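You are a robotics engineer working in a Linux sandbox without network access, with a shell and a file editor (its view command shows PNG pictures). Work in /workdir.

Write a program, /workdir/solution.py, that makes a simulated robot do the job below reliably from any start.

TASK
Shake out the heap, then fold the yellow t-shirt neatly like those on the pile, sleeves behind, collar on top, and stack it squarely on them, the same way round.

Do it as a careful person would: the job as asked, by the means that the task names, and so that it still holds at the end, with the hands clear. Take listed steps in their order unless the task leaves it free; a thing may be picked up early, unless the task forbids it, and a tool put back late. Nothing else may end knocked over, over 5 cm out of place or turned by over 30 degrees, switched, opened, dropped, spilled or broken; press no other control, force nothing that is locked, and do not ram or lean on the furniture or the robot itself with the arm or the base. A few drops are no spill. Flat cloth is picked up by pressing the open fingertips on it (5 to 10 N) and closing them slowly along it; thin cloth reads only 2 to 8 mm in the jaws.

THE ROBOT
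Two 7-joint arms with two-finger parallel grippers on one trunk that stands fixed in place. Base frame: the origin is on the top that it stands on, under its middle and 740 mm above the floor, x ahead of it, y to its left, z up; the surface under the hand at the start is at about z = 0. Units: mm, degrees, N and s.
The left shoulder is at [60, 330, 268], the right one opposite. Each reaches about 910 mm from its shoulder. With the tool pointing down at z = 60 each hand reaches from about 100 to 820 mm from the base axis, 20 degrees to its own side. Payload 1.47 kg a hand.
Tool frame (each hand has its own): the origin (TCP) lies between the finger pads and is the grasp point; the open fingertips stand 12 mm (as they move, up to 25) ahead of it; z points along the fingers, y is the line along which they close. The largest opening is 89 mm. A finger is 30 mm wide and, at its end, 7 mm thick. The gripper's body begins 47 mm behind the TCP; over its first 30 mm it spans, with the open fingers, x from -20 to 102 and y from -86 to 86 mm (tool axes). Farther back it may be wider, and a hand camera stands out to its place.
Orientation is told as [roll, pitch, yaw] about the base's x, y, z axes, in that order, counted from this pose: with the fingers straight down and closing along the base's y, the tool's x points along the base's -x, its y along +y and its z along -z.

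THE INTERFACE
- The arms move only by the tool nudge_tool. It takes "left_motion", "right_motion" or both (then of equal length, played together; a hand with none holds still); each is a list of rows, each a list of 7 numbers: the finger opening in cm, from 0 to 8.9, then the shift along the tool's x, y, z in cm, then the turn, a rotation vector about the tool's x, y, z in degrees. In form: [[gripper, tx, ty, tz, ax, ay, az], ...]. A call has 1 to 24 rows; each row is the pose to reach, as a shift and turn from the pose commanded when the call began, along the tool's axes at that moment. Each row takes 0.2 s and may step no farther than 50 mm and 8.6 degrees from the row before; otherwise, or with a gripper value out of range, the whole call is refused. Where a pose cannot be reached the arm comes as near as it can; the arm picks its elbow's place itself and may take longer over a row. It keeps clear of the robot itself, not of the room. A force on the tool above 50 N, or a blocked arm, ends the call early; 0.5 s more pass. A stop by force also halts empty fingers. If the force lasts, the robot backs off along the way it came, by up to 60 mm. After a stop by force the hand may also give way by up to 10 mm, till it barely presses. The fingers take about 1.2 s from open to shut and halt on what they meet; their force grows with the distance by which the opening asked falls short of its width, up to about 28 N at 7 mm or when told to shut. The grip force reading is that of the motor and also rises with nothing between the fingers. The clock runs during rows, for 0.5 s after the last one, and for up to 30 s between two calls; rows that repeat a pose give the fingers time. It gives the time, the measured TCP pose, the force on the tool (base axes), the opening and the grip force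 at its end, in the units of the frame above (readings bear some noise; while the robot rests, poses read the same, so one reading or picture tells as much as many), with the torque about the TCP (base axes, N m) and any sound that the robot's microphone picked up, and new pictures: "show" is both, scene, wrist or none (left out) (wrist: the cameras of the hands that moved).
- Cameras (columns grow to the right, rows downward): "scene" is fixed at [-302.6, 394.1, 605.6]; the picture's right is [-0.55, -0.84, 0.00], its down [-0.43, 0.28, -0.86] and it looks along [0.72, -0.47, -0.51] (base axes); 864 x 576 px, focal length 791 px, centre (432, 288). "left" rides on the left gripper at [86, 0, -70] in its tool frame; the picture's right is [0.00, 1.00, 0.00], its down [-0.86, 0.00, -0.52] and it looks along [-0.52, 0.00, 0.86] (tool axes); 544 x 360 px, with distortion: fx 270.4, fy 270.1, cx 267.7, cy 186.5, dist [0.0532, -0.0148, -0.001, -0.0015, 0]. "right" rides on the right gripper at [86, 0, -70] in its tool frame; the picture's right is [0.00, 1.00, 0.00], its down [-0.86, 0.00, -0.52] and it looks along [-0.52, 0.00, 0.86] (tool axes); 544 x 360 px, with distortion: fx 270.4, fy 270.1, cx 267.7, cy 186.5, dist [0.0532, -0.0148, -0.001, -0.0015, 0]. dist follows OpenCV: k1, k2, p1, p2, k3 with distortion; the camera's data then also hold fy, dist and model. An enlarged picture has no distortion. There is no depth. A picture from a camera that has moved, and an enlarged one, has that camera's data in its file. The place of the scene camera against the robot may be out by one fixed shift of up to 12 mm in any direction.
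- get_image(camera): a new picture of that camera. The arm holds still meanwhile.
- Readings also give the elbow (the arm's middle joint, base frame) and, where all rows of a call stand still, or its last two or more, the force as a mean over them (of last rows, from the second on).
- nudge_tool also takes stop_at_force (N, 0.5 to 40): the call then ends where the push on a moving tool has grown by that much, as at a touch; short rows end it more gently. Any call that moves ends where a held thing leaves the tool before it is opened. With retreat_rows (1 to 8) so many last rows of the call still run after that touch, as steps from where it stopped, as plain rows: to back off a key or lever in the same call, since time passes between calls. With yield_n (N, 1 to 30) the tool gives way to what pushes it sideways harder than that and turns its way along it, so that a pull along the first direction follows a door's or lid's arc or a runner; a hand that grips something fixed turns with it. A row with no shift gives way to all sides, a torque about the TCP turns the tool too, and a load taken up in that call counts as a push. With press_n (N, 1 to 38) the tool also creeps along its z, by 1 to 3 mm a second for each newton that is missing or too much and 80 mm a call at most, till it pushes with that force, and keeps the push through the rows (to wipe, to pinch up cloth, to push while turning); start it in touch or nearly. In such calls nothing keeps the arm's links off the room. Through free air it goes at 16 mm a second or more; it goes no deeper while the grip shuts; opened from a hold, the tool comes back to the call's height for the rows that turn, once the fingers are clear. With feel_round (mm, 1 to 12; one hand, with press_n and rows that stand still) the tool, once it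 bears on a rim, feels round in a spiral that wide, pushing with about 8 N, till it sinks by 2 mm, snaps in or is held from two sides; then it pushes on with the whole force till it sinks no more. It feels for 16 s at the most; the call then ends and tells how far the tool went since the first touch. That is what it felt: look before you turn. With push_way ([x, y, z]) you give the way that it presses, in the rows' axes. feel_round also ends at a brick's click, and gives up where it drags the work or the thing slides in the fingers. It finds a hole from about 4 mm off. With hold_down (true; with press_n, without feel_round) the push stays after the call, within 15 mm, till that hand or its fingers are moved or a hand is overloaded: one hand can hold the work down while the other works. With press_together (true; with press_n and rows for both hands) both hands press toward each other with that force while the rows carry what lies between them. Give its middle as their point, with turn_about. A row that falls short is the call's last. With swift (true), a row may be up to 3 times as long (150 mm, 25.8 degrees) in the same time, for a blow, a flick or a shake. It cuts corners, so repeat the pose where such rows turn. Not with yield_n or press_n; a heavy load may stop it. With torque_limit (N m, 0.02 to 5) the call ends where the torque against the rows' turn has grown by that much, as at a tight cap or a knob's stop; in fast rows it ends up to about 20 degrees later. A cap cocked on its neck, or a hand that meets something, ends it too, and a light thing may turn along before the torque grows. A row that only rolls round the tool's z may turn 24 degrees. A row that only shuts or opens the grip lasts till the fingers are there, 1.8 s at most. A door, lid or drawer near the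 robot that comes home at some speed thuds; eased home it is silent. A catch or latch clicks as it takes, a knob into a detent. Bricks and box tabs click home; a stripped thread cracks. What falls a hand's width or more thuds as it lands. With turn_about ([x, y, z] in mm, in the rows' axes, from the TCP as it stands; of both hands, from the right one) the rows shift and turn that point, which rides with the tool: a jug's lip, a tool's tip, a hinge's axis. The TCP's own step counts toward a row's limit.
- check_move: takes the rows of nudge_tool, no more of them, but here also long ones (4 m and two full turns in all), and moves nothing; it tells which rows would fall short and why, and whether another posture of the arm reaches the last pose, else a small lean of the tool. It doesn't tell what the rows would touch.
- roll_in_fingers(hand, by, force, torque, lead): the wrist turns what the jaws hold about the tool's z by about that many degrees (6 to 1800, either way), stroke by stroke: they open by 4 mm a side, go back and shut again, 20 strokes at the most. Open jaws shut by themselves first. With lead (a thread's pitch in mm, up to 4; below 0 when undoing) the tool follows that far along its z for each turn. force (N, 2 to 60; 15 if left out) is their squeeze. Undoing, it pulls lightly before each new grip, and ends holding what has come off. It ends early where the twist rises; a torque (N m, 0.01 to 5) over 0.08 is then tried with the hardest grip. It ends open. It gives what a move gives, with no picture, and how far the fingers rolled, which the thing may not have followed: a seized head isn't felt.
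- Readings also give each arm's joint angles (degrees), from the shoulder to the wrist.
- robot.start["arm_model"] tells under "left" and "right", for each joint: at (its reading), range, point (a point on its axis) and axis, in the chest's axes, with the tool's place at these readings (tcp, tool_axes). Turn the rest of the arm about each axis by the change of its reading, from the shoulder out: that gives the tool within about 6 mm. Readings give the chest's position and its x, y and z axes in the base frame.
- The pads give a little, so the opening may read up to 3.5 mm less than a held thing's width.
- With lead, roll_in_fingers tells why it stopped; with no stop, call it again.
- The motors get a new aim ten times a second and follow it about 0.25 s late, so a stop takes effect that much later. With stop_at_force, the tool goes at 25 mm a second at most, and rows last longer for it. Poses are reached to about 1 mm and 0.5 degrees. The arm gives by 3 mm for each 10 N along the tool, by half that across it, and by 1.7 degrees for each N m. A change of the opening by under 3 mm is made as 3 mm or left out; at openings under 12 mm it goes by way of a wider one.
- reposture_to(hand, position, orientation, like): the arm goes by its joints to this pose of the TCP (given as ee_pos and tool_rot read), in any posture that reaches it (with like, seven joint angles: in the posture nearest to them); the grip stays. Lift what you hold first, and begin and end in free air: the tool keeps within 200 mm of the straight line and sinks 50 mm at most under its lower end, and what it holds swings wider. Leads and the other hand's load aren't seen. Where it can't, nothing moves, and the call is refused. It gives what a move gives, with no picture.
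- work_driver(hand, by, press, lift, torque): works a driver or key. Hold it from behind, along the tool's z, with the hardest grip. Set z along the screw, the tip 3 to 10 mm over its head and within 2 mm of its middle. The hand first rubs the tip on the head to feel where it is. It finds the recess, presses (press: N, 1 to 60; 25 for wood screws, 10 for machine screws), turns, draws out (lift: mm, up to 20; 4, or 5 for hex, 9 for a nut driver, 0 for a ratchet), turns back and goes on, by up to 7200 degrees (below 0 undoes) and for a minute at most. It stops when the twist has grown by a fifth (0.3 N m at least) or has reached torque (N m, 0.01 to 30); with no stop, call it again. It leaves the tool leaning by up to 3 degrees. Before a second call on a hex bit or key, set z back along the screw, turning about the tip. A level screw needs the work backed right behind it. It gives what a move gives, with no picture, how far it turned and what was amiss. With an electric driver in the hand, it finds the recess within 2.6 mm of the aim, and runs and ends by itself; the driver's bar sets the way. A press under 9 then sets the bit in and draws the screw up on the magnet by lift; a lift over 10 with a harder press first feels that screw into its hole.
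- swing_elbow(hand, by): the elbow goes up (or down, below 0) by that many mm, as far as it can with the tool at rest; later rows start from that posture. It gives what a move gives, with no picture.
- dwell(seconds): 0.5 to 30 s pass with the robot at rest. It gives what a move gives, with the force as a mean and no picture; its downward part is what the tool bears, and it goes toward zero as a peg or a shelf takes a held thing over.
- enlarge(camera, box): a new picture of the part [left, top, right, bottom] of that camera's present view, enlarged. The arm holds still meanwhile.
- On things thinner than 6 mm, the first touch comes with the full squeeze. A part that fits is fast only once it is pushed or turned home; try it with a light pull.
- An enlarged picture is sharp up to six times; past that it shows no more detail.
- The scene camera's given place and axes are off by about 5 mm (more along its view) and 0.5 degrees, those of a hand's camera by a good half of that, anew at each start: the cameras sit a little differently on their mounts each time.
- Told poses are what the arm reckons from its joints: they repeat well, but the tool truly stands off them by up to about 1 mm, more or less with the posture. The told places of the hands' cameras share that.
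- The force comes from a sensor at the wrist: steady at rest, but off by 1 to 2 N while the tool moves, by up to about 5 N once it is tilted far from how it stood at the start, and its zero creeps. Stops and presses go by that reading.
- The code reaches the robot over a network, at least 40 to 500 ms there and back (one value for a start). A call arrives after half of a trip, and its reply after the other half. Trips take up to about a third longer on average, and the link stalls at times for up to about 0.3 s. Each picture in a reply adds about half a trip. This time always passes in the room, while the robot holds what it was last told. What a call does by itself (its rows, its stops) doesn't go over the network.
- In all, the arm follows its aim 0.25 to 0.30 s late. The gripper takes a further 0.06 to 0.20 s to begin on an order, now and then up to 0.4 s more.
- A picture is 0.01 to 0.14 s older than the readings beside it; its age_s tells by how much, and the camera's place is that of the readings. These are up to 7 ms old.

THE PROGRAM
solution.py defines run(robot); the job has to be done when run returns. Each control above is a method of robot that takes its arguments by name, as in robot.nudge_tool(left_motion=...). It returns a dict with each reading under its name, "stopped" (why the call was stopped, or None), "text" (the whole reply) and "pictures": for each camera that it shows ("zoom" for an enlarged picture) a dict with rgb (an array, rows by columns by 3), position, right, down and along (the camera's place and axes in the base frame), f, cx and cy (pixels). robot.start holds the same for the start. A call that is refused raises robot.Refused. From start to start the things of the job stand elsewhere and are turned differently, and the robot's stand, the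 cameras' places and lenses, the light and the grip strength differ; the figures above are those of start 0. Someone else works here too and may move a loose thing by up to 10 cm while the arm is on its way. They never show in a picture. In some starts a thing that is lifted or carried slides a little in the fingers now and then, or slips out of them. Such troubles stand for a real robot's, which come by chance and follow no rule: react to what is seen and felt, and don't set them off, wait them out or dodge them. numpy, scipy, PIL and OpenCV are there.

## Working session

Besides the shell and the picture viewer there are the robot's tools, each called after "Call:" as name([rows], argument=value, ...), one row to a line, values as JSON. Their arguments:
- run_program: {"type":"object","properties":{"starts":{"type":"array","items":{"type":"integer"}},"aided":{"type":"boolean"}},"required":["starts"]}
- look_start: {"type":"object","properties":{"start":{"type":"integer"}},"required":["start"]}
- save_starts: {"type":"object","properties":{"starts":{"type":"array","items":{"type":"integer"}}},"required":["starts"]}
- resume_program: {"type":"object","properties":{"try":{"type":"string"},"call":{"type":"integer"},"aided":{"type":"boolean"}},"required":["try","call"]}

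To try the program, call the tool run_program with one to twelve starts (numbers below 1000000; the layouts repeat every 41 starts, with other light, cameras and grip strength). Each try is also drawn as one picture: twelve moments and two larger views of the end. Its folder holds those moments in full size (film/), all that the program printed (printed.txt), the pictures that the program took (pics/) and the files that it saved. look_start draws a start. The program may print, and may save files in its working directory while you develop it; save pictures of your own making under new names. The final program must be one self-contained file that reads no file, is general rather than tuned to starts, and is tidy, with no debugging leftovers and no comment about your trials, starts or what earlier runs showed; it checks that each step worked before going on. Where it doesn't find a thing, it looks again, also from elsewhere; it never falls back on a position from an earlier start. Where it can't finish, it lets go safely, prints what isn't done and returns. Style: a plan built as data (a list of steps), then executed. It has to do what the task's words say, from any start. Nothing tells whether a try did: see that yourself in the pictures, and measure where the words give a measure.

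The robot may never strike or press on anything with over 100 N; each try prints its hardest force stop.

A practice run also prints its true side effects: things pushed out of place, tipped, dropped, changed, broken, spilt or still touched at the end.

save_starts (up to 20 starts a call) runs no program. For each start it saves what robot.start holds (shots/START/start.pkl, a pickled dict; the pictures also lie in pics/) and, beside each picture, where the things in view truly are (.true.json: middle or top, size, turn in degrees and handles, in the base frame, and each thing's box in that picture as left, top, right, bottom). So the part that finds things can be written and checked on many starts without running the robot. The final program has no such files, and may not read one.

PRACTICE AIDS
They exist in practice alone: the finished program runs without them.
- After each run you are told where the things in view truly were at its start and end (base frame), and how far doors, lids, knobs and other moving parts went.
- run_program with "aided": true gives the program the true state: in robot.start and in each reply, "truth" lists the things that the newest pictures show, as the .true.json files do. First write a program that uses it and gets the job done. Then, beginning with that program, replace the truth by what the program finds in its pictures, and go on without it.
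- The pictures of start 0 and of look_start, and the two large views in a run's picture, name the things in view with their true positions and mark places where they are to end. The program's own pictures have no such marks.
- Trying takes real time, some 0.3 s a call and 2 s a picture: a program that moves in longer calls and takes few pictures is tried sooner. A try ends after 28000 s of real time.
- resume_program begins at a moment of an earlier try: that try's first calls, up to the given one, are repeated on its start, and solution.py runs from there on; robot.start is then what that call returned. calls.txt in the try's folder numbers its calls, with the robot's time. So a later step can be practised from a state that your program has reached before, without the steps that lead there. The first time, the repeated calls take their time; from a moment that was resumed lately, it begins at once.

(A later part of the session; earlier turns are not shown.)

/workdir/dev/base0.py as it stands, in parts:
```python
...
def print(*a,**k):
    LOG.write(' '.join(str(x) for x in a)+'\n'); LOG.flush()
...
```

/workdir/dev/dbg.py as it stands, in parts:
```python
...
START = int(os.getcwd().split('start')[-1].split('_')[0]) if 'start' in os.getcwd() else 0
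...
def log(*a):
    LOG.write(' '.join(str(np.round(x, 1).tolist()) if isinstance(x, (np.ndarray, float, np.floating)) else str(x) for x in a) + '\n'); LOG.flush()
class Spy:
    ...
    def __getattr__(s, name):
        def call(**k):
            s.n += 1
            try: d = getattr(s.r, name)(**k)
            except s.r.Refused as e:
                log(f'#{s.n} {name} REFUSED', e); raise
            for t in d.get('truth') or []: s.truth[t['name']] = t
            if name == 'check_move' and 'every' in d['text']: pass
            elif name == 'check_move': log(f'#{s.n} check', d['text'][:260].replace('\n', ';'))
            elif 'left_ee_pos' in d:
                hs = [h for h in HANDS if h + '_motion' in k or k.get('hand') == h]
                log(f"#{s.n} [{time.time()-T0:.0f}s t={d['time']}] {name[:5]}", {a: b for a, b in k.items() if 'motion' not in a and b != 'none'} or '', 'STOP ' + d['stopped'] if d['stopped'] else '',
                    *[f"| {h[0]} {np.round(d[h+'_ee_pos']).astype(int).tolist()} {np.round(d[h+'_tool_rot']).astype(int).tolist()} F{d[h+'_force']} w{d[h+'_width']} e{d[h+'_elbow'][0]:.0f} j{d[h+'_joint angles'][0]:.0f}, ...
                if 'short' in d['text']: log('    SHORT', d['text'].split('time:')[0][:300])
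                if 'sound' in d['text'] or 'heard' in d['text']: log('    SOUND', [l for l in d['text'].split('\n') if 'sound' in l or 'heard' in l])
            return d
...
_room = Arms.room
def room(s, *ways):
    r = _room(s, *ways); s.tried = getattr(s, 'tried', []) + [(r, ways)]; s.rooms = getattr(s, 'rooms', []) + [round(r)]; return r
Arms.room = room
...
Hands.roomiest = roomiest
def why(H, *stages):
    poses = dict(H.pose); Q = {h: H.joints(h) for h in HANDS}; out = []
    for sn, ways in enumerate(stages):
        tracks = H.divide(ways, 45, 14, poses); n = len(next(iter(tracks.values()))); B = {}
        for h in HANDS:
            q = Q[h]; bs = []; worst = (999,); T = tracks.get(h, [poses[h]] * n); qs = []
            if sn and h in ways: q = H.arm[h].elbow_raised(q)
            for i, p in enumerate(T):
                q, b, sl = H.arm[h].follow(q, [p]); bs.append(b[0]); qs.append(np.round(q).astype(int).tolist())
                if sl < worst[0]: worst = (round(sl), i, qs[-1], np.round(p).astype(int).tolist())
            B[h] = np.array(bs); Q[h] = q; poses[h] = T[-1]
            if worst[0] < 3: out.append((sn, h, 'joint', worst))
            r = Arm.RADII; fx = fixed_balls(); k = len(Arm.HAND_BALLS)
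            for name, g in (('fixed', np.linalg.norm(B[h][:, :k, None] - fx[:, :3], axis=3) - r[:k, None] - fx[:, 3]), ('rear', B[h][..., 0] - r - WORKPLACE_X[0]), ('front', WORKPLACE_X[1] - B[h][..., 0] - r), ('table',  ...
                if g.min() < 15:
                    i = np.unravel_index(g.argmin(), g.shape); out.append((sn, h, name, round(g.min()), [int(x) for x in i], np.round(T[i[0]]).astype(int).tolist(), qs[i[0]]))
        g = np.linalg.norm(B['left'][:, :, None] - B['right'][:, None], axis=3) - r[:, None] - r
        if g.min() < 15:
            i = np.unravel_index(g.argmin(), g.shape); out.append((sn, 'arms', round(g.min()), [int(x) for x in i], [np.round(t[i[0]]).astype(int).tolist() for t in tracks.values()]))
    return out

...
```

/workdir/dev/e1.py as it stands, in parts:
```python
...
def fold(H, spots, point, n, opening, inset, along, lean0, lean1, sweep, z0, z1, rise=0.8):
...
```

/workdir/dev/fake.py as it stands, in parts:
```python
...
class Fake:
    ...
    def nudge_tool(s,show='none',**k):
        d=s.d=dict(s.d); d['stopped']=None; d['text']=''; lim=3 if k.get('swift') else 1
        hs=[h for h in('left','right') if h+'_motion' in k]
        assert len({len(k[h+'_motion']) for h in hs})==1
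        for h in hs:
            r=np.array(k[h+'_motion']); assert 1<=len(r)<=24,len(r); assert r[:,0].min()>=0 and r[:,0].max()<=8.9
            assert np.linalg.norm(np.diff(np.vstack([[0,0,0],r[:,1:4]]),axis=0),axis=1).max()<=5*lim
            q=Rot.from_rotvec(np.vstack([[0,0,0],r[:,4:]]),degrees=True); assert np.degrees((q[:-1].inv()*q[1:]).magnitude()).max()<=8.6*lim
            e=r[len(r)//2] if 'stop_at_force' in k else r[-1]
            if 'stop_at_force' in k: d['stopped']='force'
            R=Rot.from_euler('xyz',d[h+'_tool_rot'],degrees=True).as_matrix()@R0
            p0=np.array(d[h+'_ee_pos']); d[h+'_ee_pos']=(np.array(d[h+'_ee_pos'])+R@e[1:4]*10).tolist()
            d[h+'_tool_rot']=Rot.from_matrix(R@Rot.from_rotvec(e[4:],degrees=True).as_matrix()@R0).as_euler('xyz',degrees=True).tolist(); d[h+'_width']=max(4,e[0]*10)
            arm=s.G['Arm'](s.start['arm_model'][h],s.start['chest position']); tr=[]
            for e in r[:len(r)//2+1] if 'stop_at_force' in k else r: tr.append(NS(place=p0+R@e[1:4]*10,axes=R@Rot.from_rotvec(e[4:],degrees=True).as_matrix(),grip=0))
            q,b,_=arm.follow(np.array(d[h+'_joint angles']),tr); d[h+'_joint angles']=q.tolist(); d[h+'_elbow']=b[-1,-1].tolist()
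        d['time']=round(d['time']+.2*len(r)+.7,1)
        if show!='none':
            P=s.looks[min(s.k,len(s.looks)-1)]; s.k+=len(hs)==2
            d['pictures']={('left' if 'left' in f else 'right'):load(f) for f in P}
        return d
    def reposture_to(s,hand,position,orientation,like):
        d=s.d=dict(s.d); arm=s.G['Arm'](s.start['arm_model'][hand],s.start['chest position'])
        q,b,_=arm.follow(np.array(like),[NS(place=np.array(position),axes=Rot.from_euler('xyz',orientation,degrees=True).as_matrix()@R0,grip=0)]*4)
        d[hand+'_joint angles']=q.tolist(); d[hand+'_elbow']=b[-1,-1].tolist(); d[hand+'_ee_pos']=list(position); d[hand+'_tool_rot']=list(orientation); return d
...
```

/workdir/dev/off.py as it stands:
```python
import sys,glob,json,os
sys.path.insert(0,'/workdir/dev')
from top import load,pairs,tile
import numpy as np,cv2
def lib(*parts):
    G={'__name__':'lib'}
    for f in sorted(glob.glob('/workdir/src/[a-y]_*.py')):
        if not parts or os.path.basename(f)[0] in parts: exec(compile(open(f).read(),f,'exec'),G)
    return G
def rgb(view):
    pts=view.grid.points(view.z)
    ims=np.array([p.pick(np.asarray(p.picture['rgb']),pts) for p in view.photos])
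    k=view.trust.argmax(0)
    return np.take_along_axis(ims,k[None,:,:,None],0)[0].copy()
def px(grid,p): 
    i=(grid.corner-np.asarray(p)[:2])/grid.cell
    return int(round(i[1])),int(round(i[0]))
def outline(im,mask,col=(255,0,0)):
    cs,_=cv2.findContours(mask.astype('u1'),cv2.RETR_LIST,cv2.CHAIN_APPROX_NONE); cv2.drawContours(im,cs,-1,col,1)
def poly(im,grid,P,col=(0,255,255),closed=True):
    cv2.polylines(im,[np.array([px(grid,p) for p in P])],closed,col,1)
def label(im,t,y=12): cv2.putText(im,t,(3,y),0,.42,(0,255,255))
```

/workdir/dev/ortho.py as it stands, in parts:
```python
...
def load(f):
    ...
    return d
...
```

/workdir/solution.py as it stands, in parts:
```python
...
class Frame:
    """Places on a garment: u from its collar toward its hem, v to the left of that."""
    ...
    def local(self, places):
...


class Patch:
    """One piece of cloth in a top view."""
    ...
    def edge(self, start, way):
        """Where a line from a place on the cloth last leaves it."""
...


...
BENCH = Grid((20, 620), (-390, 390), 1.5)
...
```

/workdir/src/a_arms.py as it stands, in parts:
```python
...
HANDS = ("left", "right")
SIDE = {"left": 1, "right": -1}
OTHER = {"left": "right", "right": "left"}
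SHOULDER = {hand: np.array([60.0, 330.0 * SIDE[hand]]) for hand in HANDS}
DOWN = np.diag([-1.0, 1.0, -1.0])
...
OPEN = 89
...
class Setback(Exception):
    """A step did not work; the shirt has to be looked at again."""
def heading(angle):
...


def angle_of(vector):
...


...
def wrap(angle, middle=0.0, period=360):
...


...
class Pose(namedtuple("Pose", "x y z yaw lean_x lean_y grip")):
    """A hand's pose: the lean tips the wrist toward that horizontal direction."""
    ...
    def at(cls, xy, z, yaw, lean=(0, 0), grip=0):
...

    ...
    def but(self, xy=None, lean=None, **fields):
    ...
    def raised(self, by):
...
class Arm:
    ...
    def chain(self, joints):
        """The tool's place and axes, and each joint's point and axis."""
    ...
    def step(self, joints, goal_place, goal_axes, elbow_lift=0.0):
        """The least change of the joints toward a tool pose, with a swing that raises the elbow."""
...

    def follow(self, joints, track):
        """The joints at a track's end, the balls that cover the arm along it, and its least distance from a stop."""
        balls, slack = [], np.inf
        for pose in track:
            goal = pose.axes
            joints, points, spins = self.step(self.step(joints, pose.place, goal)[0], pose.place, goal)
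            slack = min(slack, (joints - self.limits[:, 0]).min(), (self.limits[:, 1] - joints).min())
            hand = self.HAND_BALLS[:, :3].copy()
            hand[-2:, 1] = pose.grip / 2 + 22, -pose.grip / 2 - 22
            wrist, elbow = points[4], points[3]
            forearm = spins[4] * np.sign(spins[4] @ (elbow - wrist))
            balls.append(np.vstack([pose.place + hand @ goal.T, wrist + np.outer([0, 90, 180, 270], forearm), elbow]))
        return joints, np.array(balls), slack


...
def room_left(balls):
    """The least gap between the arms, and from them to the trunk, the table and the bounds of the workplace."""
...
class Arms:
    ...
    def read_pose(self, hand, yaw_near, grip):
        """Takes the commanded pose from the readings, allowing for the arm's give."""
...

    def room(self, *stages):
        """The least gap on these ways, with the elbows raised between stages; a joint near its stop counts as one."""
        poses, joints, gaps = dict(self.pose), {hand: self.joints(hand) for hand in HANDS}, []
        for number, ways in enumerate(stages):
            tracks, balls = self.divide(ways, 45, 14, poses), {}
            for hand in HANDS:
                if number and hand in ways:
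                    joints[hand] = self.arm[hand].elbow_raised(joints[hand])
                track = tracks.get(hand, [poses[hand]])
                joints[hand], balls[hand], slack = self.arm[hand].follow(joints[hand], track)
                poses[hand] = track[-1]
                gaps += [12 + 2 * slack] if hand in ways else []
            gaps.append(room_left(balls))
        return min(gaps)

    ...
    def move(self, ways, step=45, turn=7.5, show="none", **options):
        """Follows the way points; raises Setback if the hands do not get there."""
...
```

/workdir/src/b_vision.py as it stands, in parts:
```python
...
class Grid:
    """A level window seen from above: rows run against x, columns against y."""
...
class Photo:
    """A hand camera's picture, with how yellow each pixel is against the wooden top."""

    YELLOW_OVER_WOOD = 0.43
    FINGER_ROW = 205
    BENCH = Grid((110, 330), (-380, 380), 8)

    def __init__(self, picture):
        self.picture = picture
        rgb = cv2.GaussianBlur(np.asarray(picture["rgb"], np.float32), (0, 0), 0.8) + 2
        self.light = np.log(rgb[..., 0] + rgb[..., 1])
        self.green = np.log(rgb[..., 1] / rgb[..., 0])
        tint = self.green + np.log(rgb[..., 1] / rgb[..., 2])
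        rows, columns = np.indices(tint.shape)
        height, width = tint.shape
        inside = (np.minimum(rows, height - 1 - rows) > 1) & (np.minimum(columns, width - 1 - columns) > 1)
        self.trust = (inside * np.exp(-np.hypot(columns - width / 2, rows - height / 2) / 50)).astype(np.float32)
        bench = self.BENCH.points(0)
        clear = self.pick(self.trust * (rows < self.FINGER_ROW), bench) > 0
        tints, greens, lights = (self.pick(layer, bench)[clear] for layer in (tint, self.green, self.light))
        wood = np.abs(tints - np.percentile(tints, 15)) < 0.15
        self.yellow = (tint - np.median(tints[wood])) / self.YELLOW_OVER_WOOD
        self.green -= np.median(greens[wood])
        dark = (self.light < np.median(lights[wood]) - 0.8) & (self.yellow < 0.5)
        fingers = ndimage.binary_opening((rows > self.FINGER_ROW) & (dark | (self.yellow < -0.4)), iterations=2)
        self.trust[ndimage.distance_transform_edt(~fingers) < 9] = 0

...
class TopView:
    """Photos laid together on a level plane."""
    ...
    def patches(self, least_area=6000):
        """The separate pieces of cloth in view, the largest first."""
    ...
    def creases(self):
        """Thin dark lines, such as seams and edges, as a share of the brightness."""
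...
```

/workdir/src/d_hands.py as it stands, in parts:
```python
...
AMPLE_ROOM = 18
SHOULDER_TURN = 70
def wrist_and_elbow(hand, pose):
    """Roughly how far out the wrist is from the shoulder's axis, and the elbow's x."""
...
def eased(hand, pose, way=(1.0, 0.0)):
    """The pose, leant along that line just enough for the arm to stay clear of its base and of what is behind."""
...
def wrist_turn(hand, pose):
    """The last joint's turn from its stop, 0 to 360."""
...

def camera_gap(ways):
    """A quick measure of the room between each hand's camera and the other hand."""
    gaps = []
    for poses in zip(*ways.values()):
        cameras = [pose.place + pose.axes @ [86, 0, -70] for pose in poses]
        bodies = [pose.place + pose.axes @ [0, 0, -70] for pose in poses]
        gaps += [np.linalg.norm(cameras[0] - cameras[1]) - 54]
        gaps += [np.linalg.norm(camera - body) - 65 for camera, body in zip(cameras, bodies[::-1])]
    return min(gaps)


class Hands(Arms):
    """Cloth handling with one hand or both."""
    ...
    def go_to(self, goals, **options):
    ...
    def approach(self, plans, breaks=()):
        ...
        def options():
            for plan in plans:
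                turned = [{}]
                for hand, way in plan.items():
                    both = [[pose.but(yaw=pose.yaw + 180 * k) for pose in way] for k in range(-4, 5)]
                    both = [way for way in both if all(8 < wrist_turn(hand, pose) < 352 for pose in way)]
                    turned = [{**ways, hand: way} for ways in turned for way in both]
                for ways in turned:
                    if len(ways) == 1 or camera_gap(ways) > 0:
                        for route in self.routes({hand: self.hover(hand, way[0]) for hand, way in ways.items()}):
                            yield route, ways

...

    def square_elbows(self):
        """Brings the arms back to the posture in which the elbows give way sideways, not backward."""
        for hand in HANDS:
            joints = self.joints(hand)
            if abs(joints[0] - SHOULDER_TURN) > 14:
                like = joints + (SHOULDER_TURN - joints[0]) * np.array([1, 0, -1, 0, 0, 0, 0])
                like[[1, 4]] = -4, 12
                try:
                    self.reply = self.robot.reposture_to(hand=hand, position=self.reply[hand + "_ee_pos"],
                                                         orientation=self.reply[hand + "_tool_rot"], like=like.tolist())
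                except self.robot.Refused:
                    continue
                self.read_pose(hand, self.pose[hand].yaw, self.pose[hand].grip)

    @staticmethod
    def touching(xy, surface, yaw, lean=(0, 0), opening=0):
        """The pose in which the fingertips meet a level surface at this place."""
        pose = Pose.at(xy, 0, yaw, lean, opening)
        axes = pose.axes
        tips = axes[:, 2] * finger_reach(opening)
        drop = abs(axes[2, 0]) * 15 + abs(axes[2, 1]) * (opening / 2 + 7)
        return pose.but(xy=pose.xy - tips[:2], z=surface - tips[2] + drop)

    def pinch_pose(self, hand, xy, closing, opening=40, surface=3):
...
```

View /workdir/pics/a.jpg

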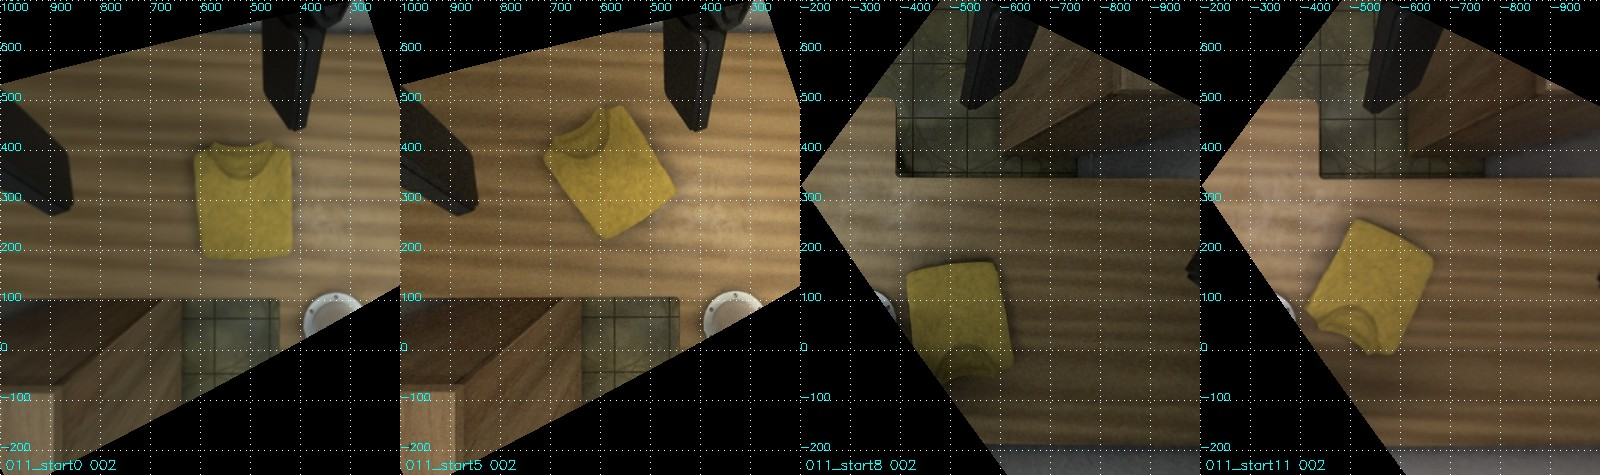

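```bash
cd /workdir; python - <<'E'
s=open('src/b_vision.py').read()
s=s.replace("    BENCH = Grid((110, 330), (-380, 380), 8)\n","")
s=s.replace("        bench = self.BENCH.points(0)\n","        bench = Grid((110, 330), picture[\"position\"][1] + np.array([-330, 330]), 8).points(0)\n")
open('src/b_vision.py','w').write(s)

s=open('src/a_arms.py').read()
s=s.replace('''    def follow(self, joints, track):
        """The joints at a track's end, the balls that cover the arm along it, and its least distance from a stop."""
        balls, slack = [], np.inf
        for pose in track:
            goal = pose.axes
            joints, points, spins = self.step(self.step(joints, pose.place, goal)[0], pose.place, goal)
            slack = min(slack, (joints - self.limits[:, 0]).min(), (self.limits[:, 1] - joints).min())
            hand = self.HAND_BALLS[:, :3].copy()
            hand[-2:, 1] = pose.grip / 2 + 22, -pose.grip / 2 - 22
            wrist, elbow = points[4], points[3]
            forearm = spins[4] * np.sign(spins[4] @ (elbow - wrist))
            balls.append(np.vstack([pose.place + hand @ goal.T, wrist + np.outer([0, 90, 180, 270], forearm), elbow]))
        return joints, np.array(balls), slack
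''','''    def solve(self, joints, pose, elbow_lift=0.0):
        """The joints that reach a pose, starting from a rough guess."""
        for _ in range(30):
            change = self.step(joints, pose.place, pose.axes, elbow_lift)[0] - joints
            joints = joints + change * min(1, 15 / max(np.abs(change).max(), 1e-9))
        return joints

    def balls(self, joints, grip):
        """The middles of the balls that cover the hand, the forearm and the elbow."""
        place, axes, points, spins = self.chain(joints)
        hand = self.HAND_BALLS[:, :3].copy()
        hand[-2:, 1] = grip / 2 + 22, -grip / 2 - 22
        wrist, elbow = points[4], points[3]
        forearm = spins[4] * np.sign(spins[4] @ (elbow - wrist))
        return np.vstack([place + hand @ axes.T, wrist + np.outer([0, 90, 180, 270], forearm), elbow])

    def follow(self, joints, track):
        """The joints at a track's end, the balls that cover the arm along it, and its least distance from a stop."""
        balls, slack = [], np.inf
        for pose in track:
            goal = pose.axes
            joints = self.step(self.step(joints, pose.place, goal)[0], pose.place, goal)[0]
            slack = min(slack, (joints - self.limits[:, 0]).min(), (self.limits[:, 1] - joints).min())
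            balls.append(self.balls(joints, pose.grip))
        return joints, np.array(balls), slack
''')
s=s.replace('''    def room(self, *stages):
        """The least gap on these ways, with the elbows raised between stages; a joint near its stop counts as one."""
        poses, joints, gaps = dict(self.pose), {hand: self.joints(hand) for hand in HANDS}, []
''','''    def room(self, *stages, postures=None):
        """The least gap on these ways, with the elbows raised between stages; a joint near its stop counts as one.

        A hand with a posture, (pose, joints), starts from there.
        """
        poses, joints, gaps = dict(self.pose), {hand: self.joints(hand) for hand in HANDS}, []
        for hand, posture in (postures or {}).items():
            poses[hand], joints[hand] = posture
''')
open('src/a_arms.py','w').write(s)

s=open('src/d_hands.py').read()
a=s.index('    def square_elbows'); b=s.index('    @staticmethod\n    def touching')
s=s[:a]+'''    def upright(self, hand, pose, shoulder_turn=None):
        """The joints that reach a pose with the elbow at its highest, or with the shoulder turned as given."""
        bearing = -SIDE[hand] * angle_of((pose.place - 269 * pose.axes[:, 2])[:2] - SHOULDER[hand])
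        joints = self.arm[hand].solve(np.array([bearing, 10, 0, 100, 0, 90, wrist_turn(hand, pose) - 180]), pose, 1.0)
        if shoulder_turn is None:
            return joints
        return self.arm[hand].solve(joints + (shoulder_turn - joints[0]) * np.array([1, 0, -1, 0, 0, 0, 0]), pose)

    def swing_room(self, hand, joints):
        """The least gap while the arm goes by its joints to that posture."""
        way = np.linspace(self.joints(hand), joints, 12)
        other = OTHER[hand]
        return room_left({hand: np.array([self.arm[hand].balls(stop, OPEN) for stop in way]),
                          other: self.arm[other].balls(self.joints(other), OPEN)[None]})

    def swing(self, hand, pose, joints):
        """Takes an empty hand to a pose by way of its joints."""
        turn = Rotation.from_matrix(pose.axes @ DOWN).as_euler("xyz", degrees=True)
        try:
            self.reply = self.robot.reposture_to(hand=hand, position=pose.place.tolist(), orientation=turn.tolist(),
                                                 like=joints.tolist())
        except self.robot.Refused as refusal:
            raise Setback(str(refusal)) from refusal
        self.read_pose(hand, pose.yaw, self.pose[hand].grip)

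    def square_elbows(self):
        """Brings the arms back to the posture in which the elbows give way sideways, not backward."""
        for hand in HANDS:
            if abs(self.joints(hand)[0] - SHOULDER_TURN) > 14:
                self.swing(hand, self.pose[hand], self.upright(hand, self.pose[hand], SHOULDER_TURN))

'''+s[b:]
s=s.replace('''                    both = [[pose.but(yaw=pose.yaw + 180 * k) for pose in way] for k in range(-4, 5)]
                    both = [way for way in both if all(8 < wrist_turn(hand, pose) < 352 for pose in way)]
                    turned = [{**ways, hand: way} for ways in turned for way in both]
''','''                    turned = [{**ways, hand: option} for ways in turned for option in either_way_round(hand, way)]
''')
s=s.replace('''def camera_gap(ways):''','''def either_way_round(hand, way):
    """The way with each half turn of the jaws that the wrist allows."""
    ways = [[pose.but(yaw=pose.yaw + 180 * k) for pose in way] for k in range(-4, 5)]
    return [way for way in ways if all(8 < wrist_turn(hand, pose) < 352 for pose in way)]


def camera_gap(ways):''')
open('src/d_hands.py','w').write(s)
E
cat > src/e_pile.py <<'E'


class Block(namedtuple("Block", "middle angle length width")):
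    """A folded shirt from above; the angle points from its collar to its fold."""

    @property
    def along(self):
        return heading(self.angle)

    def place(self, u, v=0.0):
        return Frame(self.middle, self.angle).place(u, v)

    def gap_to(self, place):
        u, v = Frame(self.middle, self.angle).local(place)
        return np.hypot(max(abs(u) - self.length / 2, 0), max(abs(v) - self.width / 2, 0))

    def is_near(self, other, distance, turn):
        return np.linalg.norm(self.middle - other.middle) < distance and abs(wrap(self.angle - other.angle)) < turn


def block_around(patch, angle_near=None):
    """The rectangle that a folded shirt fills, squared to its straight edges."""
    (x, y), sizes, angle = cv2.minAreaRect(patch.rim.astype(np.float32))
    angle = angle + 90 * (sizes[1] > sizes[0]) if angle_near is None else wrap(angle, angle_near, 90)
    middle = np.array([x, y])
    for _ in range(2):
        frame = Frame(middle, angle)
        stations = np.linspace(-65, 65, 14)
        sides = [[side * frame.local(patch.edge(frame.place(u), side * frame.side))[1] for u in stations] for side in (1, -1)]
        left, right = (np.polyfit(stations, side, 1) for side in sides)
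        u = frame.local(patch.rim)[0]
        middle = frame.place((u.max() + u.min()) / 2, (left[1] - right[1]) / 2)
        angle += np.degrees(left[0] - right[0]) / 2
    return Block(middle, angle, np.ptp(u), left[1] + right[1])


def collar_lines(patch, block):
    """How strong the lines are in the middle of the collar's end, and of the other end."""
    u, v = Frame(block.middle, block.angle).local(patch.places)
    lines = patch.view.creases()[patch.mask]
    inner = (patch.depth(patch.places) > 12) & (np.abs(v) < 55)
    return [lines[inner & (end * u > block.length / 2 - 75)].std() for end in (-1, 1)]


FOOT_RADIUS = 65
PIVOT_LEAD, MOST_SLIP, MOST_CURVE = 65, 14, 0.4


def slide_path(block, goal, push_angle):
    """The block's poses under a two-finger push that brings it as near to the goal as a steady push can.

    A point a little ahead of its middle can be steered like a car, with a little slip to the side.
    """
    turn = wrap(goal.angle - block.angle)

    def rolled(values):
        length, slip, *curves = values
        turns = np.r_[0, np.cumsum(np.interp(np.linspace(0, 2, 12), [0, 1, 2], curves))] * length / 12
        steps = heading(push_angle + slip + (turns[1:] + turns[:-1]) / 2).T * length / 12
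        leads = PIVOT_LEAD * heading(push_angle + turns).T
        middles = block.middle + leads[0] + np.vstack([[0, 0], np.cumsum(steps, 0)]) - leads
        return [block._replace(middle=middle, angle=block.angle + by) for middle, by in zip(middles, turns)]

    def misses(values):
        path = rolled(values)
        crowding = [max(FOOT_RADIUS + 20 - min(stop.gap_to(foot) for foot in SHOULDER.values()), 0) for stop in path]
        return [*(path[-1].middle - goal.middle), 2.5 * (path[-1].angle - block.angle - turn), 0.2 * values[1],
                *(8 * values[2:]), *crowding]

    limits = np.array([[0, -MOST_SLIP] + [-MOST_CURVE] * 3, [600, MOST_SLIP] + [MOST_CURVE] * 3])
    guess = [np.linalg.norm(goal.middle - block.middle) + 1, 0, 0, 0, 0]
    return rolled(optimize.least_squares(misses, guess, bounds=limits, x_scale=[30, 4, 0.1, 0.1, 0.1], max_nfev=25).x)


class Mover(Hands):
    """Looks at the pile and slides it over the table with one hand."""

    def swing_over(self, hand, ways):
        """Swings the hand to the start of the roomiest of these ways, and returns that way."""
        rated = []
        for way in ways:
            joints = self.upright(hand, way[0])
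            room = min(self.swing_room(hand, joints), self.room({hand: way}, postures={hand: (way[0], joints)}))
            rated.append((min(room, AMPLE_ROOM), way, joints))
            if room >= AMPLE_ROOM:
                break
        room, way, joints = max(rated, key=lambda option: option[0], default=(0, None, None))
        if room <= 0:
            raise Setback("no free way for the arm")
        self.swing(hand, way[0], joints)
        return way

    def view_from_above(self, hand, place, z):
        """A top view of what lies at that place and height."""
        bearing = angle_of(place - SHOULDER[hand])
        yaws = [bearing + SIDE[hand] * turn for turn in (25, 55, 335, 305)]
        self.swing_over(hand, [[Pose.at(place + 44 * heading(yaw), 400, yaw, 28 * heading(yaw), OPEN)] for yaw in yaws])
        self.move({hand: [self.pose[hand].but(grip=OPEN)]}, show="wrist")
        grid = Grid(place[0] + np.array([-330, 330]), place[1] + np.array([-330, 330]), 1.5)
        return TopView([Photo(self.reply["pictures"][hand])], grid, z)

    def push(self, hand, block, goal, leans):
        """Slides the block toward the goal with the open fingertips against one of its edges."""
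        offset = angle_of(goal.middle - block.middle) - block.angle - wrap(goal.angle - block.angle) / 2
        face = 90 * round(offset / 90)
        depth = (block.width if face % 180 else block.length) / 2
        path = slide_path(block, goal, block.angle + face)

        def behind(stop, lean, gap=0):
            way = heading(stop.angle + face)
            pose = self.touching(stop.middle - way * (depth + 15 + gap), 4, stop.angle + face, -lean * way, OPEN)
            return self.touching(stop.middle - way * (depth + 15 + gap), 4, pose.yaw, eased(hand, pose, way).lean, OPEN)

        def stroke(lean):
            first, last = behind(path[0], lean, 25), behind(path[-1], lean, 20)
            return [first.raised(150), first, *(behind(stop, lean) for stop in path), last, last.raised(150)]

        way = self.swing_over(hand, [way for lean in leans for way in either_way_round(hand, stroke(lean))])
        self.move({hand: way[1:2]})
        self.move({hand: way[2:-2]}, step=28)
        self.move({hand: way[-2:]})
        return path[-1]
E
cat > dev/e5.py <<'E'

def piles(H):
    ts = sorted((t for t in H.reply.get('truth') or [] if t['name'].startswith('folded')), key=lambda t: -t['centre'][2])
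    log('    piles', [(t['centre'], wrap(t['yaw'] - 90), t['size']) for t in ts])
def see(H, h, place, angle=None, expect=None):
    v = H.view_from_above(h, np.array(place, float), 42); piles(H)
    if FAKE: return expect
    P = min((Patch(v, m) for m in v.patches(20000)), key=lambda p: np.linalg.norm(p.middle - place))
    b = block_around(P, angle); c = collar_lines(P, b)
    if angle is None and c[1] > c[0]: b = b._replace(angle=wrap(b.angle + 180))
    log('SEE', b.middle, wrap(b.angle), b.length, b.width, np.array(c) * 100, 'expected', *(expect[:2] if expect else []))
    return b._replace(length=229, width=189)
FAKE = 'PILE' in os.environ
def run(robot):
    R = Spy(robot); H = Mover(R)
    h = 'left' if START in (0, 1, 2, 3, 5, 6, 7, 12, 13, 14, 15, 19, 20, 21, 22, 24, 25) else 'right'
    try:
        H.go_to({o: Pose.at((330, 110 * SIDE[o]), 440, 0, (26, 0), OPEN) for o in HANDS}); H.square_elbows()
        fake = None
        if FAKE: x, y, a = eval(os.environ['PILE']); fake = Block(np.array([x, y], float), a, 229, 189)
        b = see(H, h, (230, 530 * SIDE[h]), None, fake)
        home = b = see(H, h, b.middle, None, fake)
        straight = wrap(0, home.angle, 180)
        stage = home._replace(middle=np.array([380., 255 * SIDE[h]]), angle=straight)
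        via = [home._replace(middle=np.array([260, home.middle[1]]), angle=straight)] if home.middle[0] < 230 else []
        for goal, leans in [(g, (0, 20, 35)) for g in via + [stage]] + [(g, (35, 20, 0)) for g in via + [home]]:
            log('GOAL', goal.middle, goal.angle)
            e = H.push(h, b, goal, leans); log('END', e.middle, e.angle)
            b = see(H, h, e.middle, e.angle, e)
        p = Pose.at((330, 110 * SIDE[h]), 440, 0, (26, 0), OPEN)
        H.swing(h, p, H.upright(h, p, SHOULDER_TURN))
    except Setback as e:
        log('SETBACK', e); print('setback', e)
E
python - <<'E'
s=open('/workdir/dev/dbg.py').read()
s=s.replace('''def room(s, *ways):
    r = _room(s, *ways);''','''def room(s, *ways, **k):
    r = _room(s, *ways, **k)
    if k and r < 18: log('    room', round(r), why(s, *ways, **k))
   ''')
s=s.replace('''def why(H, *stages):
    poses = dict(H.pose); Q = {h: H.joints(h) for h in HANDS}; out = []
''','''def why(H, *stages, postures={}):
    poses = dict(H.pose); Q = {h: H.joints(h) for h in HANDS}; out = []
    for h, p in postures.items(): poses[h], Q[h] = p
''')
s+='''
_swing_room = Hands.swing_room
def swing_room(s, h, q):
    r = _swing_room(s, h, q)
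    if r < 18: log('    swing room', round(r), np.round(s.joints(h)).tolist(), np.round(q).tolist())
    return r
Hands.swing_room = swing_room
'''
s=s.replace('''{a: b for a, b in k.items() if 'motion' not in a and b != 'none'} or \'\'''','''{a: (np.round(b).astype(int).tolist() if a == 'like' else b) for a, b in k.items() if 'motion' not in a and b != 'none' and a not in ('position', 'orientation', 'hand')} or \'\'''')
s=s.replace('''j{d[h+'_joint angles'][0]:.0f},{d[h+'_joint angles'][3]:.0f},{d[h+'_joint angles'][6]:.0f}"''','''j{','.join(str(round(x)) for x in d[h+'_joint angles'])}"''')
open('/workdir/dev/dbg.py','w').write(s)
E
cat src/[a-e]_*.py dev/dbg.py dev/e5.py > solution.py
PILE="66,-511,4" python dev/fake.py 4 011_start4:6 ; grep -v piles /tmp/f_start4/log.txt | cut -c1-330
```

```text
#2 [0s t=1.7] nudge {'swift': True}  | l [330, 110, 440] [0, 26, 0] F[0.0, 0.0, 0.0] w89.0 e96 j43,-3,-13,84,14,121,-146 | r [330, -110, 440] [0, 26, 0] F[0.0, 0.0, 0.0] w89.0 e105 j91,-5,-58,84,11,120,-142
#3 [0s t=1.7] repos {'like': [71, -3, -40, 84, 13, 120, -144]}  | l [330, 110, 440] [0, 26, 0] F[0.0, 0.0, 0.0] w89.0 e99 j71,-3,-40,84,13,120,-144
#4 [0s t=1.7] repos {'like': [71, -3, -40, 84, 13, 120, -144]}  | r [330, -110, 440] [0, 26, 0] F[0.0, 0.0, 0.0] w89.0 e100 j71,-3,-40,84,13,120,-144
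#5 [0s t=1.7] repos {'like': [-60, -9, 0, 98, 8, 118, -163]}  | r [242, -572, 400] [0, 28, -75] F[0.0, 0.0, 0.0] w89.0 e63 j-60,-9,0,98,8,118,-163
#6 [0s t=2.6] nudge {'show': 'wrist'}  | r [242, -572, 400] [0, 28, -75] F[0.0, 0.0, 0.0] w89.0 e63 j-60,-9,0,98,8,118,-163
#7 [0s t=2.6] repos {'like': [-101, -24, 0, 111, 7, 120, -166]}  | r [49, -551, 400] [0, 28, -113] F[0.0, 0.0, 0.0] w89.0 e73 j-101,-24,0,111,7,120,-166
#8 [0s t=3.5] nudge {'show': 'wrist'}  | r [49, -551, 400] [0, 28, -113] F[0.0, 0.0, 0.0] w89.0 e73 j-101,-24,0,111,7,120,-166
GOAL [260.0, -511.0] 0.0
    swing room -21 [-101.0, -24.0, 0.0, 111.0, 7.0, 120.0, -166.0] [-128.0, -45.0, -0.0, 164.0, -0.0, 61.0, 48.0]
    room -21 [(0, 'right', 'joint', (-6, 14, [-98, -34, 20, 187, 22, 27, 79], [58, -509, 22, -360, 1, 0, 89])), (0, 'right', 'rear', -21, [1, 0], [-88, -522, 129, -356, 0, 0, 89], [-128, -41, 0, 169, 0, 52, 48])]
    room 1 [(0, 'right', 'joint', (-6, 14, [-98, -34, 20, 187, 22, 27, -101], [58, -509, 22, -180, 1, 0, 89]))]
    swing room -57 [-101.0, -24.0, 0.0, 111.0, 7.0, 120.0, -166.0] [-140.0, -28.0, 0.0, 152.0, 13.0, 73.0, 31.0]
    room -57 [(0, 'right', 'joint', (-4, 14, [-108, -34, 36, 185, 42, 31, 64], [58, -509, 21, -360, -1, 0, 89])), (0, 'right', 'rear', -57, [0, 6], [-92, -522, 170, -356, -20, -1, 89], [-140, -28, 0, 152, 13, 73, 31])]
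    swing room -57 [-101.0, -24.0, 0.0, 111.0, 7.0, 120.0, -166.0] [-140.0, -28.0, 0.0, 152.0, 13.0, 73.0, -149.0]
    room -57 [(0, 'right', 'joint', (-4, 14, [-108, -34, 36, 185, 42, 31, -116], [58, -509, 21, -180, -1, 0, 89])), (0, 'right', 'rear', -57, [0, 6], [-92, -522, 170, -176, -20, -1, 89], [-140, -28, 0, 152, 13, 73, -149])]
    swing room -120 [-101.0, -24.0, 0.0, 111.0, 7.0, 120.0, -166.0] [-146.0, -15.0, 1.0, 143.0, 17.0, 83.0, 24.0]
    room -120 [(0, 'right', 'joint', (-2, 17, [-109, -32, 38, 183, 62, 38, 49], [104, -510, 20, -360, -14, 0, 89])), (0, 'right', 'rear', -120, [0, 6], [-95, -522, 172, -356, -35, -2, 89], [-146, -15, 1, 143, 17, 83, 24]), (0, 'right', 'table', 3, [4, 0], [-95, -522, 22, -356, -35, -2, 89], [-145, 8, 2, 149, 22, 56, 15])]
    swing room -120 [-101.0, -24.0, 0.0, 111.0, 7.0, 120.0, -166.0] [-146.0, -15.0, 1.0, 143.0, 17.0, 83.0, -156.0]
    room -120 [(0, 'right', 'joint', (-2, 17, [-109, -32, 38, 183, 62, 38, -131], [104, -510, 20, -180, -14, 0, 89])), (0, 'right', 'rear', -120, [0, 6], [-95, -522, 172, -176, -35, -2, 89], [-146, -15, 1, 143, 17, 83, -156])]
#9 [1s t=3.5] repos {'like': [-128, -45, 0, 164, 0, 61, -132]}  | r [-88, -522, 166] [0, 0, -176] F[0.0, 0.0, 0.0] w89.0 e164 j-128,-45,0,164,0,61,-132
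#10 [1s t=5.0] nudge   | r [-88, -522, 16] [0, 0, -176] F[0.0, 0.0, 0.0] w89.0 e67 j-128,-12,0,175,0,18,-132
#11 [1s t=9.7] nudge   | r [133, -511, 19] [0, -12, -180] F[0.0, 0.0, 0.0] w89.0 e105 j-93,-26,48,178,21,29,-69
#12 [1s t=11.4] nudge   | r [114, -511, 170] [0, -18, -180] F[0.0, 0.0, 0.0] w89.0 e86 j-89,-59,32,166,10,75,-76
END [260.0, -511.0] 0.0
#13 [1s t=11.4] repos {'like': [-52, -8, 0, 96, 8, 118, -163]}  | r [277, -552, 400] [0, 28, -67] F[0.0, 0.0, 0.0] w89.0 e67 j-52,-8,0,96,8,118,-163
#14 [1s t=12.3] nudge {'show': 'wrist'}  | r [277, -552, 400] [0, 28, -67] F[0.0, 0.0, 0.0] w89.0 e67 j-52,-8,0,96,8,118,-163
GOAL [380.0, -255.0] 0.0
#15 [1s t=12.3] repos {'like': [-58, -14, 0, 142, 0, 52, 32]}  | r [260, -645, 166] [0, 0, 90] F[0.0, 0.0, 0.0] w89.0 e50 j-58,-14,0,142,0,52,32
#16 [1s t=13.8] nudge   | r [260, -645, 16] [0, 0, 90] F[0.0, 0.0, 0.0] w89.0 e111 j-58,9,0,149,0,22,32
#17 [1s t=17.5] nudge   | r [380, -364, 16] [0, 0, 90] F[0.0, 0.0, 0.0] w89.0 e118 j-33,1,27,159,-2,19,85
#18 [1s t=19.2] nudge   | r [380, -384, 166] [0, 0, 90] F[0.0, 0.0, 0.0] w89.0 e0 j-34,-26,24,151,13,54,70
END [379.9, -254.9] -0.0
#19 [1s t=19.2] repos {'like': [4, 4, 0, 83, 9, 120, -161]}  | r [423, -264, 400] [0, 28, -12] F[0.0, 0.0, 0.0] w89.0 e132 j4,4,0,83,9,120,-161
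#20 [1s t=20.1] nudge {'show': 'wrist'}  | r [423, -264, 400] [0, 28, -12] F[0.0, 0.0, 0.0] w89.0 e132 j4,4,0,83,9,120,-161
GOAL [260.0, -511.0] 0.0
    swing room 3 [4.0, 4.0, 0.0, 83.0, 9.0, 120.0, -161.0] [50.0, 8.0, -2.0, 119.0, -23.0, 82.0, 147.0]
    room 3 [(0, 'right', 'rear', 9, [22, 13], [260, -375, 172, -270, 0, 35, 89], [37, -49, -12, 167, -39, 84, 133]), (0, 'arms', 3, [0, 8, 9], [[380, -114, 172, -270, 0, 35, 89]])]
    swing room 3 [4.0, 4.0, 0.0, 83.0, 9.0, 120.0, -161.0] [50.0, 8.0, -2.0, 119.0, -23.0, 82.0, -33.0]
    room 3 [(0, 'right', 'rear', 9, [22, 13], [260, -375, 172, -90, 0, 35, 89], [37, -49, -12, 167, -39, 84, -47]), (0, 'right', 'table', 3, [17, 0], [260, -395, 22, -90, 0, 35, 89], [30, -13, -23, 174, -65, 45, -25]), (0, 'arms', 3, [0, 8, 9], [[380, -114, 172, -90, 0, 35, 89]])]
    swing room 18 [4.0, 4.0, 0.0, 83.0, 9.0, 120.0, -161.0] [44.0, -2.0, -2.0, 128.0, -16.0, 68.0, 140.0]
    room -73 [(0, 'right', 'rear', -73, [23, 13], [260, -384, 168, -270, 0, -10, 89], [13, -62, -36, 166, -22, 73, 92])]
    swing room 18 [4.0, 4.0, 0.0, 83.0, 9.0, 120.0, -161.0] [44.0, -2.0, -2.0, 128.0, -16.0, 68.0, -40.0]
    room -73 [(0, 'right', 'rear', -73, [23, 13], [260, -384, 168, -90, 0, -10, 89], [13, -62, -36, 166, -22, 73, -88])]
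    room -63 [(0, 'right', 'rear', -63, [22, 13], [260, -384, 168, -270, 0, -10, 89], [0, -56, -24, 166, -11, 70, 81])]
    room -63 [(0, 'right', 'rear', -63, [22, 13], [260, -384, 168, -90, 0, -10, 89], [0, -56, -24, 166, -11, 70, -99])]
#21 [1s t=20.1] repos {'like': [50, 8, -2, 119, -23, 82, -33]}  | r [380, -114, 172] [0, -35, -90] F[0.0, 0.0, 0.0] w89.0 e121 j50,8,-2,119,-23,82,-33
#22 [1s t=21.6] nudge   | r [380, -114, 22] [0, -35, -90] F[0.0, 0.0, 0.0] w89.0 e173 j49,24,-3,123,-25,61,-26
#23 [1s t=25.5] nudge   | r [260, -395, 22] [0, -35, -90] F[0.0, 0.0, 0.0] w89.0 e53 j29,-13,-23,174,-65,45,-25
#24 [1s t=27.2] nudge   | r [260, -375, 172] [0, -35, -90] F[0.0, 0.0, 0.0] w89.0 e-84 j37,-49,-12,167,-39,84,-47
END [260.1, -511.1] -0.0
    swing room 6 [37.0, -49.0, -12.0, 167.0, -39.0, 84.0, -47.0] [-52.0, -8.0, 0.0, 96.0, 8.0, 118.0, -163.0]
    swing room 1 [37.0, -49.0, -12.0, 167.0, -39.0, 84.0, -47.0] [-64.0, -15.0, 0.0, 105.0, 17.0, 114.0, -143.0]
    swing room 8 [37.0, -49.0, -12.0, 167.0, -39.0, 84.0, -47.0] [-32.0, -8.0, -0.0, 96.0, -8.0, 118.0, 163.0]
    swing room 8 [37.0, -49.0, -12.0, 167.0, -39.0, 84.0, -47.0] [-21.0, -15.0, -0.0, 105.0, -17.0, 114.0, 143.0]
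#25 [1s t=27.2] repos {'like': [-32, -8, 0, 96, -8, 118, 163]}  | r [302, -524, 400] [0, 28, -17] F[0.0, 0.0, 0.0] w89.0 e70 j-32,-8,0,96,-8,118,163
#26 [1s t=28.1] nudge {'show': 'wrist'}  | r [302, -524, 400] [0, 28, -17] F[0.0, 0.0, 0.0] w89.0 e70 j-32,-8,0,96,-8,118,163
GOAL [66.0, -511.0] 4
    swing room 3 [-32.0, -8.0, -0.0, 96.0, -8.0, 118.0, 163.0] [-19.0, 18.0, -1.0, 104.0, -11.0, 91.0, 163.0]
    room 3 [(0, 'right', 'front', 3, [0, 6], [421, -511, 172, -360, 35, 0, 89], [-19, 18, -1, 104, -11, 91, 163])]
    swing room 3 [-32.0, -8.0, -0.0, 96.0, -8.0, 118.0, 163.0] [-19.0, 18.0, -1.0, 104.0, -11.0, 91.0, -17.0]
    room 3 [(0, 'right', 'front', 3, [0, 6], [421, -511, 172, -180, 35, 0, 89], [-19, 18, -1, 104, -11, 91, -17]), (0, 'right', 'table', 3, [4, 0], [421, -511, 22, -180, 35, 0, 89], [-19, 32, -1, 110, -11, 72, -13])]
#27 [2s t=28.1] repos {'like': [-22, 5, -1, 119, -8, 75, 161]}  | r [419, -511, 170] [0, 20, 0] F[0.0, 0.0, 0.0] w89.0 e134 j-22,5,-1,119,-8,75,161
#28 [2s t=29.6] nudge   | r [419, -511, 20] [0, 20, 0] F[0.0, 0.0, 0.0] w89.0 e204 j-22,21,-1,126,-9,52,164
#29 [2s t=32.9] nudge   | r [199, -502, 20] [0, 20, 4] F[0.0, 0.0, 0.0] w89.0 e63 j-31,-8,-11,166,-26,39,157
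#30 [2s t=34.6] nudge   | r [219, -500, 170] [0, 20, 4] F[0.0, 0.0, 0.0] w89.0 e-40 j-28,-32,-7,154,-16,74,150
END [66.0, -511.0] 4.0
#31 [2s t=34.6] repos {'like': [-101, -24, 0, 111, 7, 120, -166]}  | r [49, -551, 400] [0, 28, -113] F[0.0, 0.0, 0.0] w89.0 e73 j-101,-24,0,111,7,120,-166
#32 [2s t=35.5] nudge {'show': 'wrist'}  | r [49, -551, 400] [0, 28, -113] F[0.0, 0.0, 0.0] w89.0 e73 j-101,-24,0,111,7,120,-166
#33 [2s t=35.5] repos {'like': [71, -3, -40, 84, 13, 120, -144]}  | r [330, -110, 440] [0, 26, 0] F[0.0, 0.0, 0.0] w89.0 e100 j71,-3,-40,84,13,120,-144
```

```bash
cd /workdir; python - <<'E'
import sys; sys.path.insert(0,'dev')
from off import *
import pickle
G=lib(); globals().update(G)
st=pickle.load(open('shots/4/start.pkl','rb'))
print(st['arm_model']['right']['range'])
from types import SimpleNamespace as NS
H=Mover(NS(start=st))
for r in (160,175,190):
  for L in (0,5,9,12,15):
    p=H.touching(np.array([60,-330-r]),3,-180,(0,-L),89)
    q=H.upright('right',p); print(r,L,np.round(q),round(wrist_and_elbow('right',p)[0]), np.round(np.linalg.norm(H.arm['right'].chain(q)[0]-p.place)))
  p=H.touching(np.array([60,-330-r]),3,-180,(0,0),89)
  q=H.arm['right'].solve(np.array([-90,10,0,150,170,-20,90.]),p); print('flip',np.round(q),np.round(H.arm['right'].chain(q)[2][3]))
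E
```

```text
[[-175.0, 175.0], [-116.0, 118.0], [-175.0, 175.0], [-3.0, 181.0], [-175.0, 175.0], [-95.0, 178.0], [-175.0, 175.0]]
160 0 [-90. -39.  -0. 191.  -0.  28. -90.] 84 0.0
160 5 [-90. -34.  -0. 186.  -0.  32. -90.] 109 0.0
160 9 [-90. -30.  -0. 183.  -0.  36. -90.] 129 0.0
160 12 [-90. -27.  -0. 180.  -0.  39. -90.] 144 0.0
160 15 [-90. -24.  -0. 177.  -0.  42. -90.] 159 0.0
flip [-91.  -0.   1. 161. 180. -19.  90.] [  60. -382.  561.]
175 0 [-90. -31.  -0. 188.  -0.  23. -90.] 99 0.0
175 5 [-90. -28.  -0. 183.  -0.  29. -90.] 124 0.0
175 9 [-90. -25.  -0. 180.  -0.  34. -90.] 144 0.0
175 12 [-90. -22.  -0. 177.  -0.  37. -90.] 159 0.0
175 15 [-90. -20.  -0. 174.  -0.  41. -90.] 174 0.0
flip [-92.   2.   2. 158. 180. -19.  90.] [  60. -394.  559.]
190 0 [-90. -26.  -0. 185.  -0.  21. -90.] 114 0.0
190 5 [-90. -23.  -0. 180.  -0.  28. -90.] 139 0.0
190 9 [-90. -20.  -0. 177.  -0.  33. -90.] 159 0.0
190 12 [-90. -18.  -0. 174.  -0.  36. -90.] 174 0.0
190 15 [-90. -16.  -0. 171.  -0.  40. -90.] 189 0.0
flip [-92.   4.   2. 155. 180. -20.  91.] [  59. -405.  556.]
```

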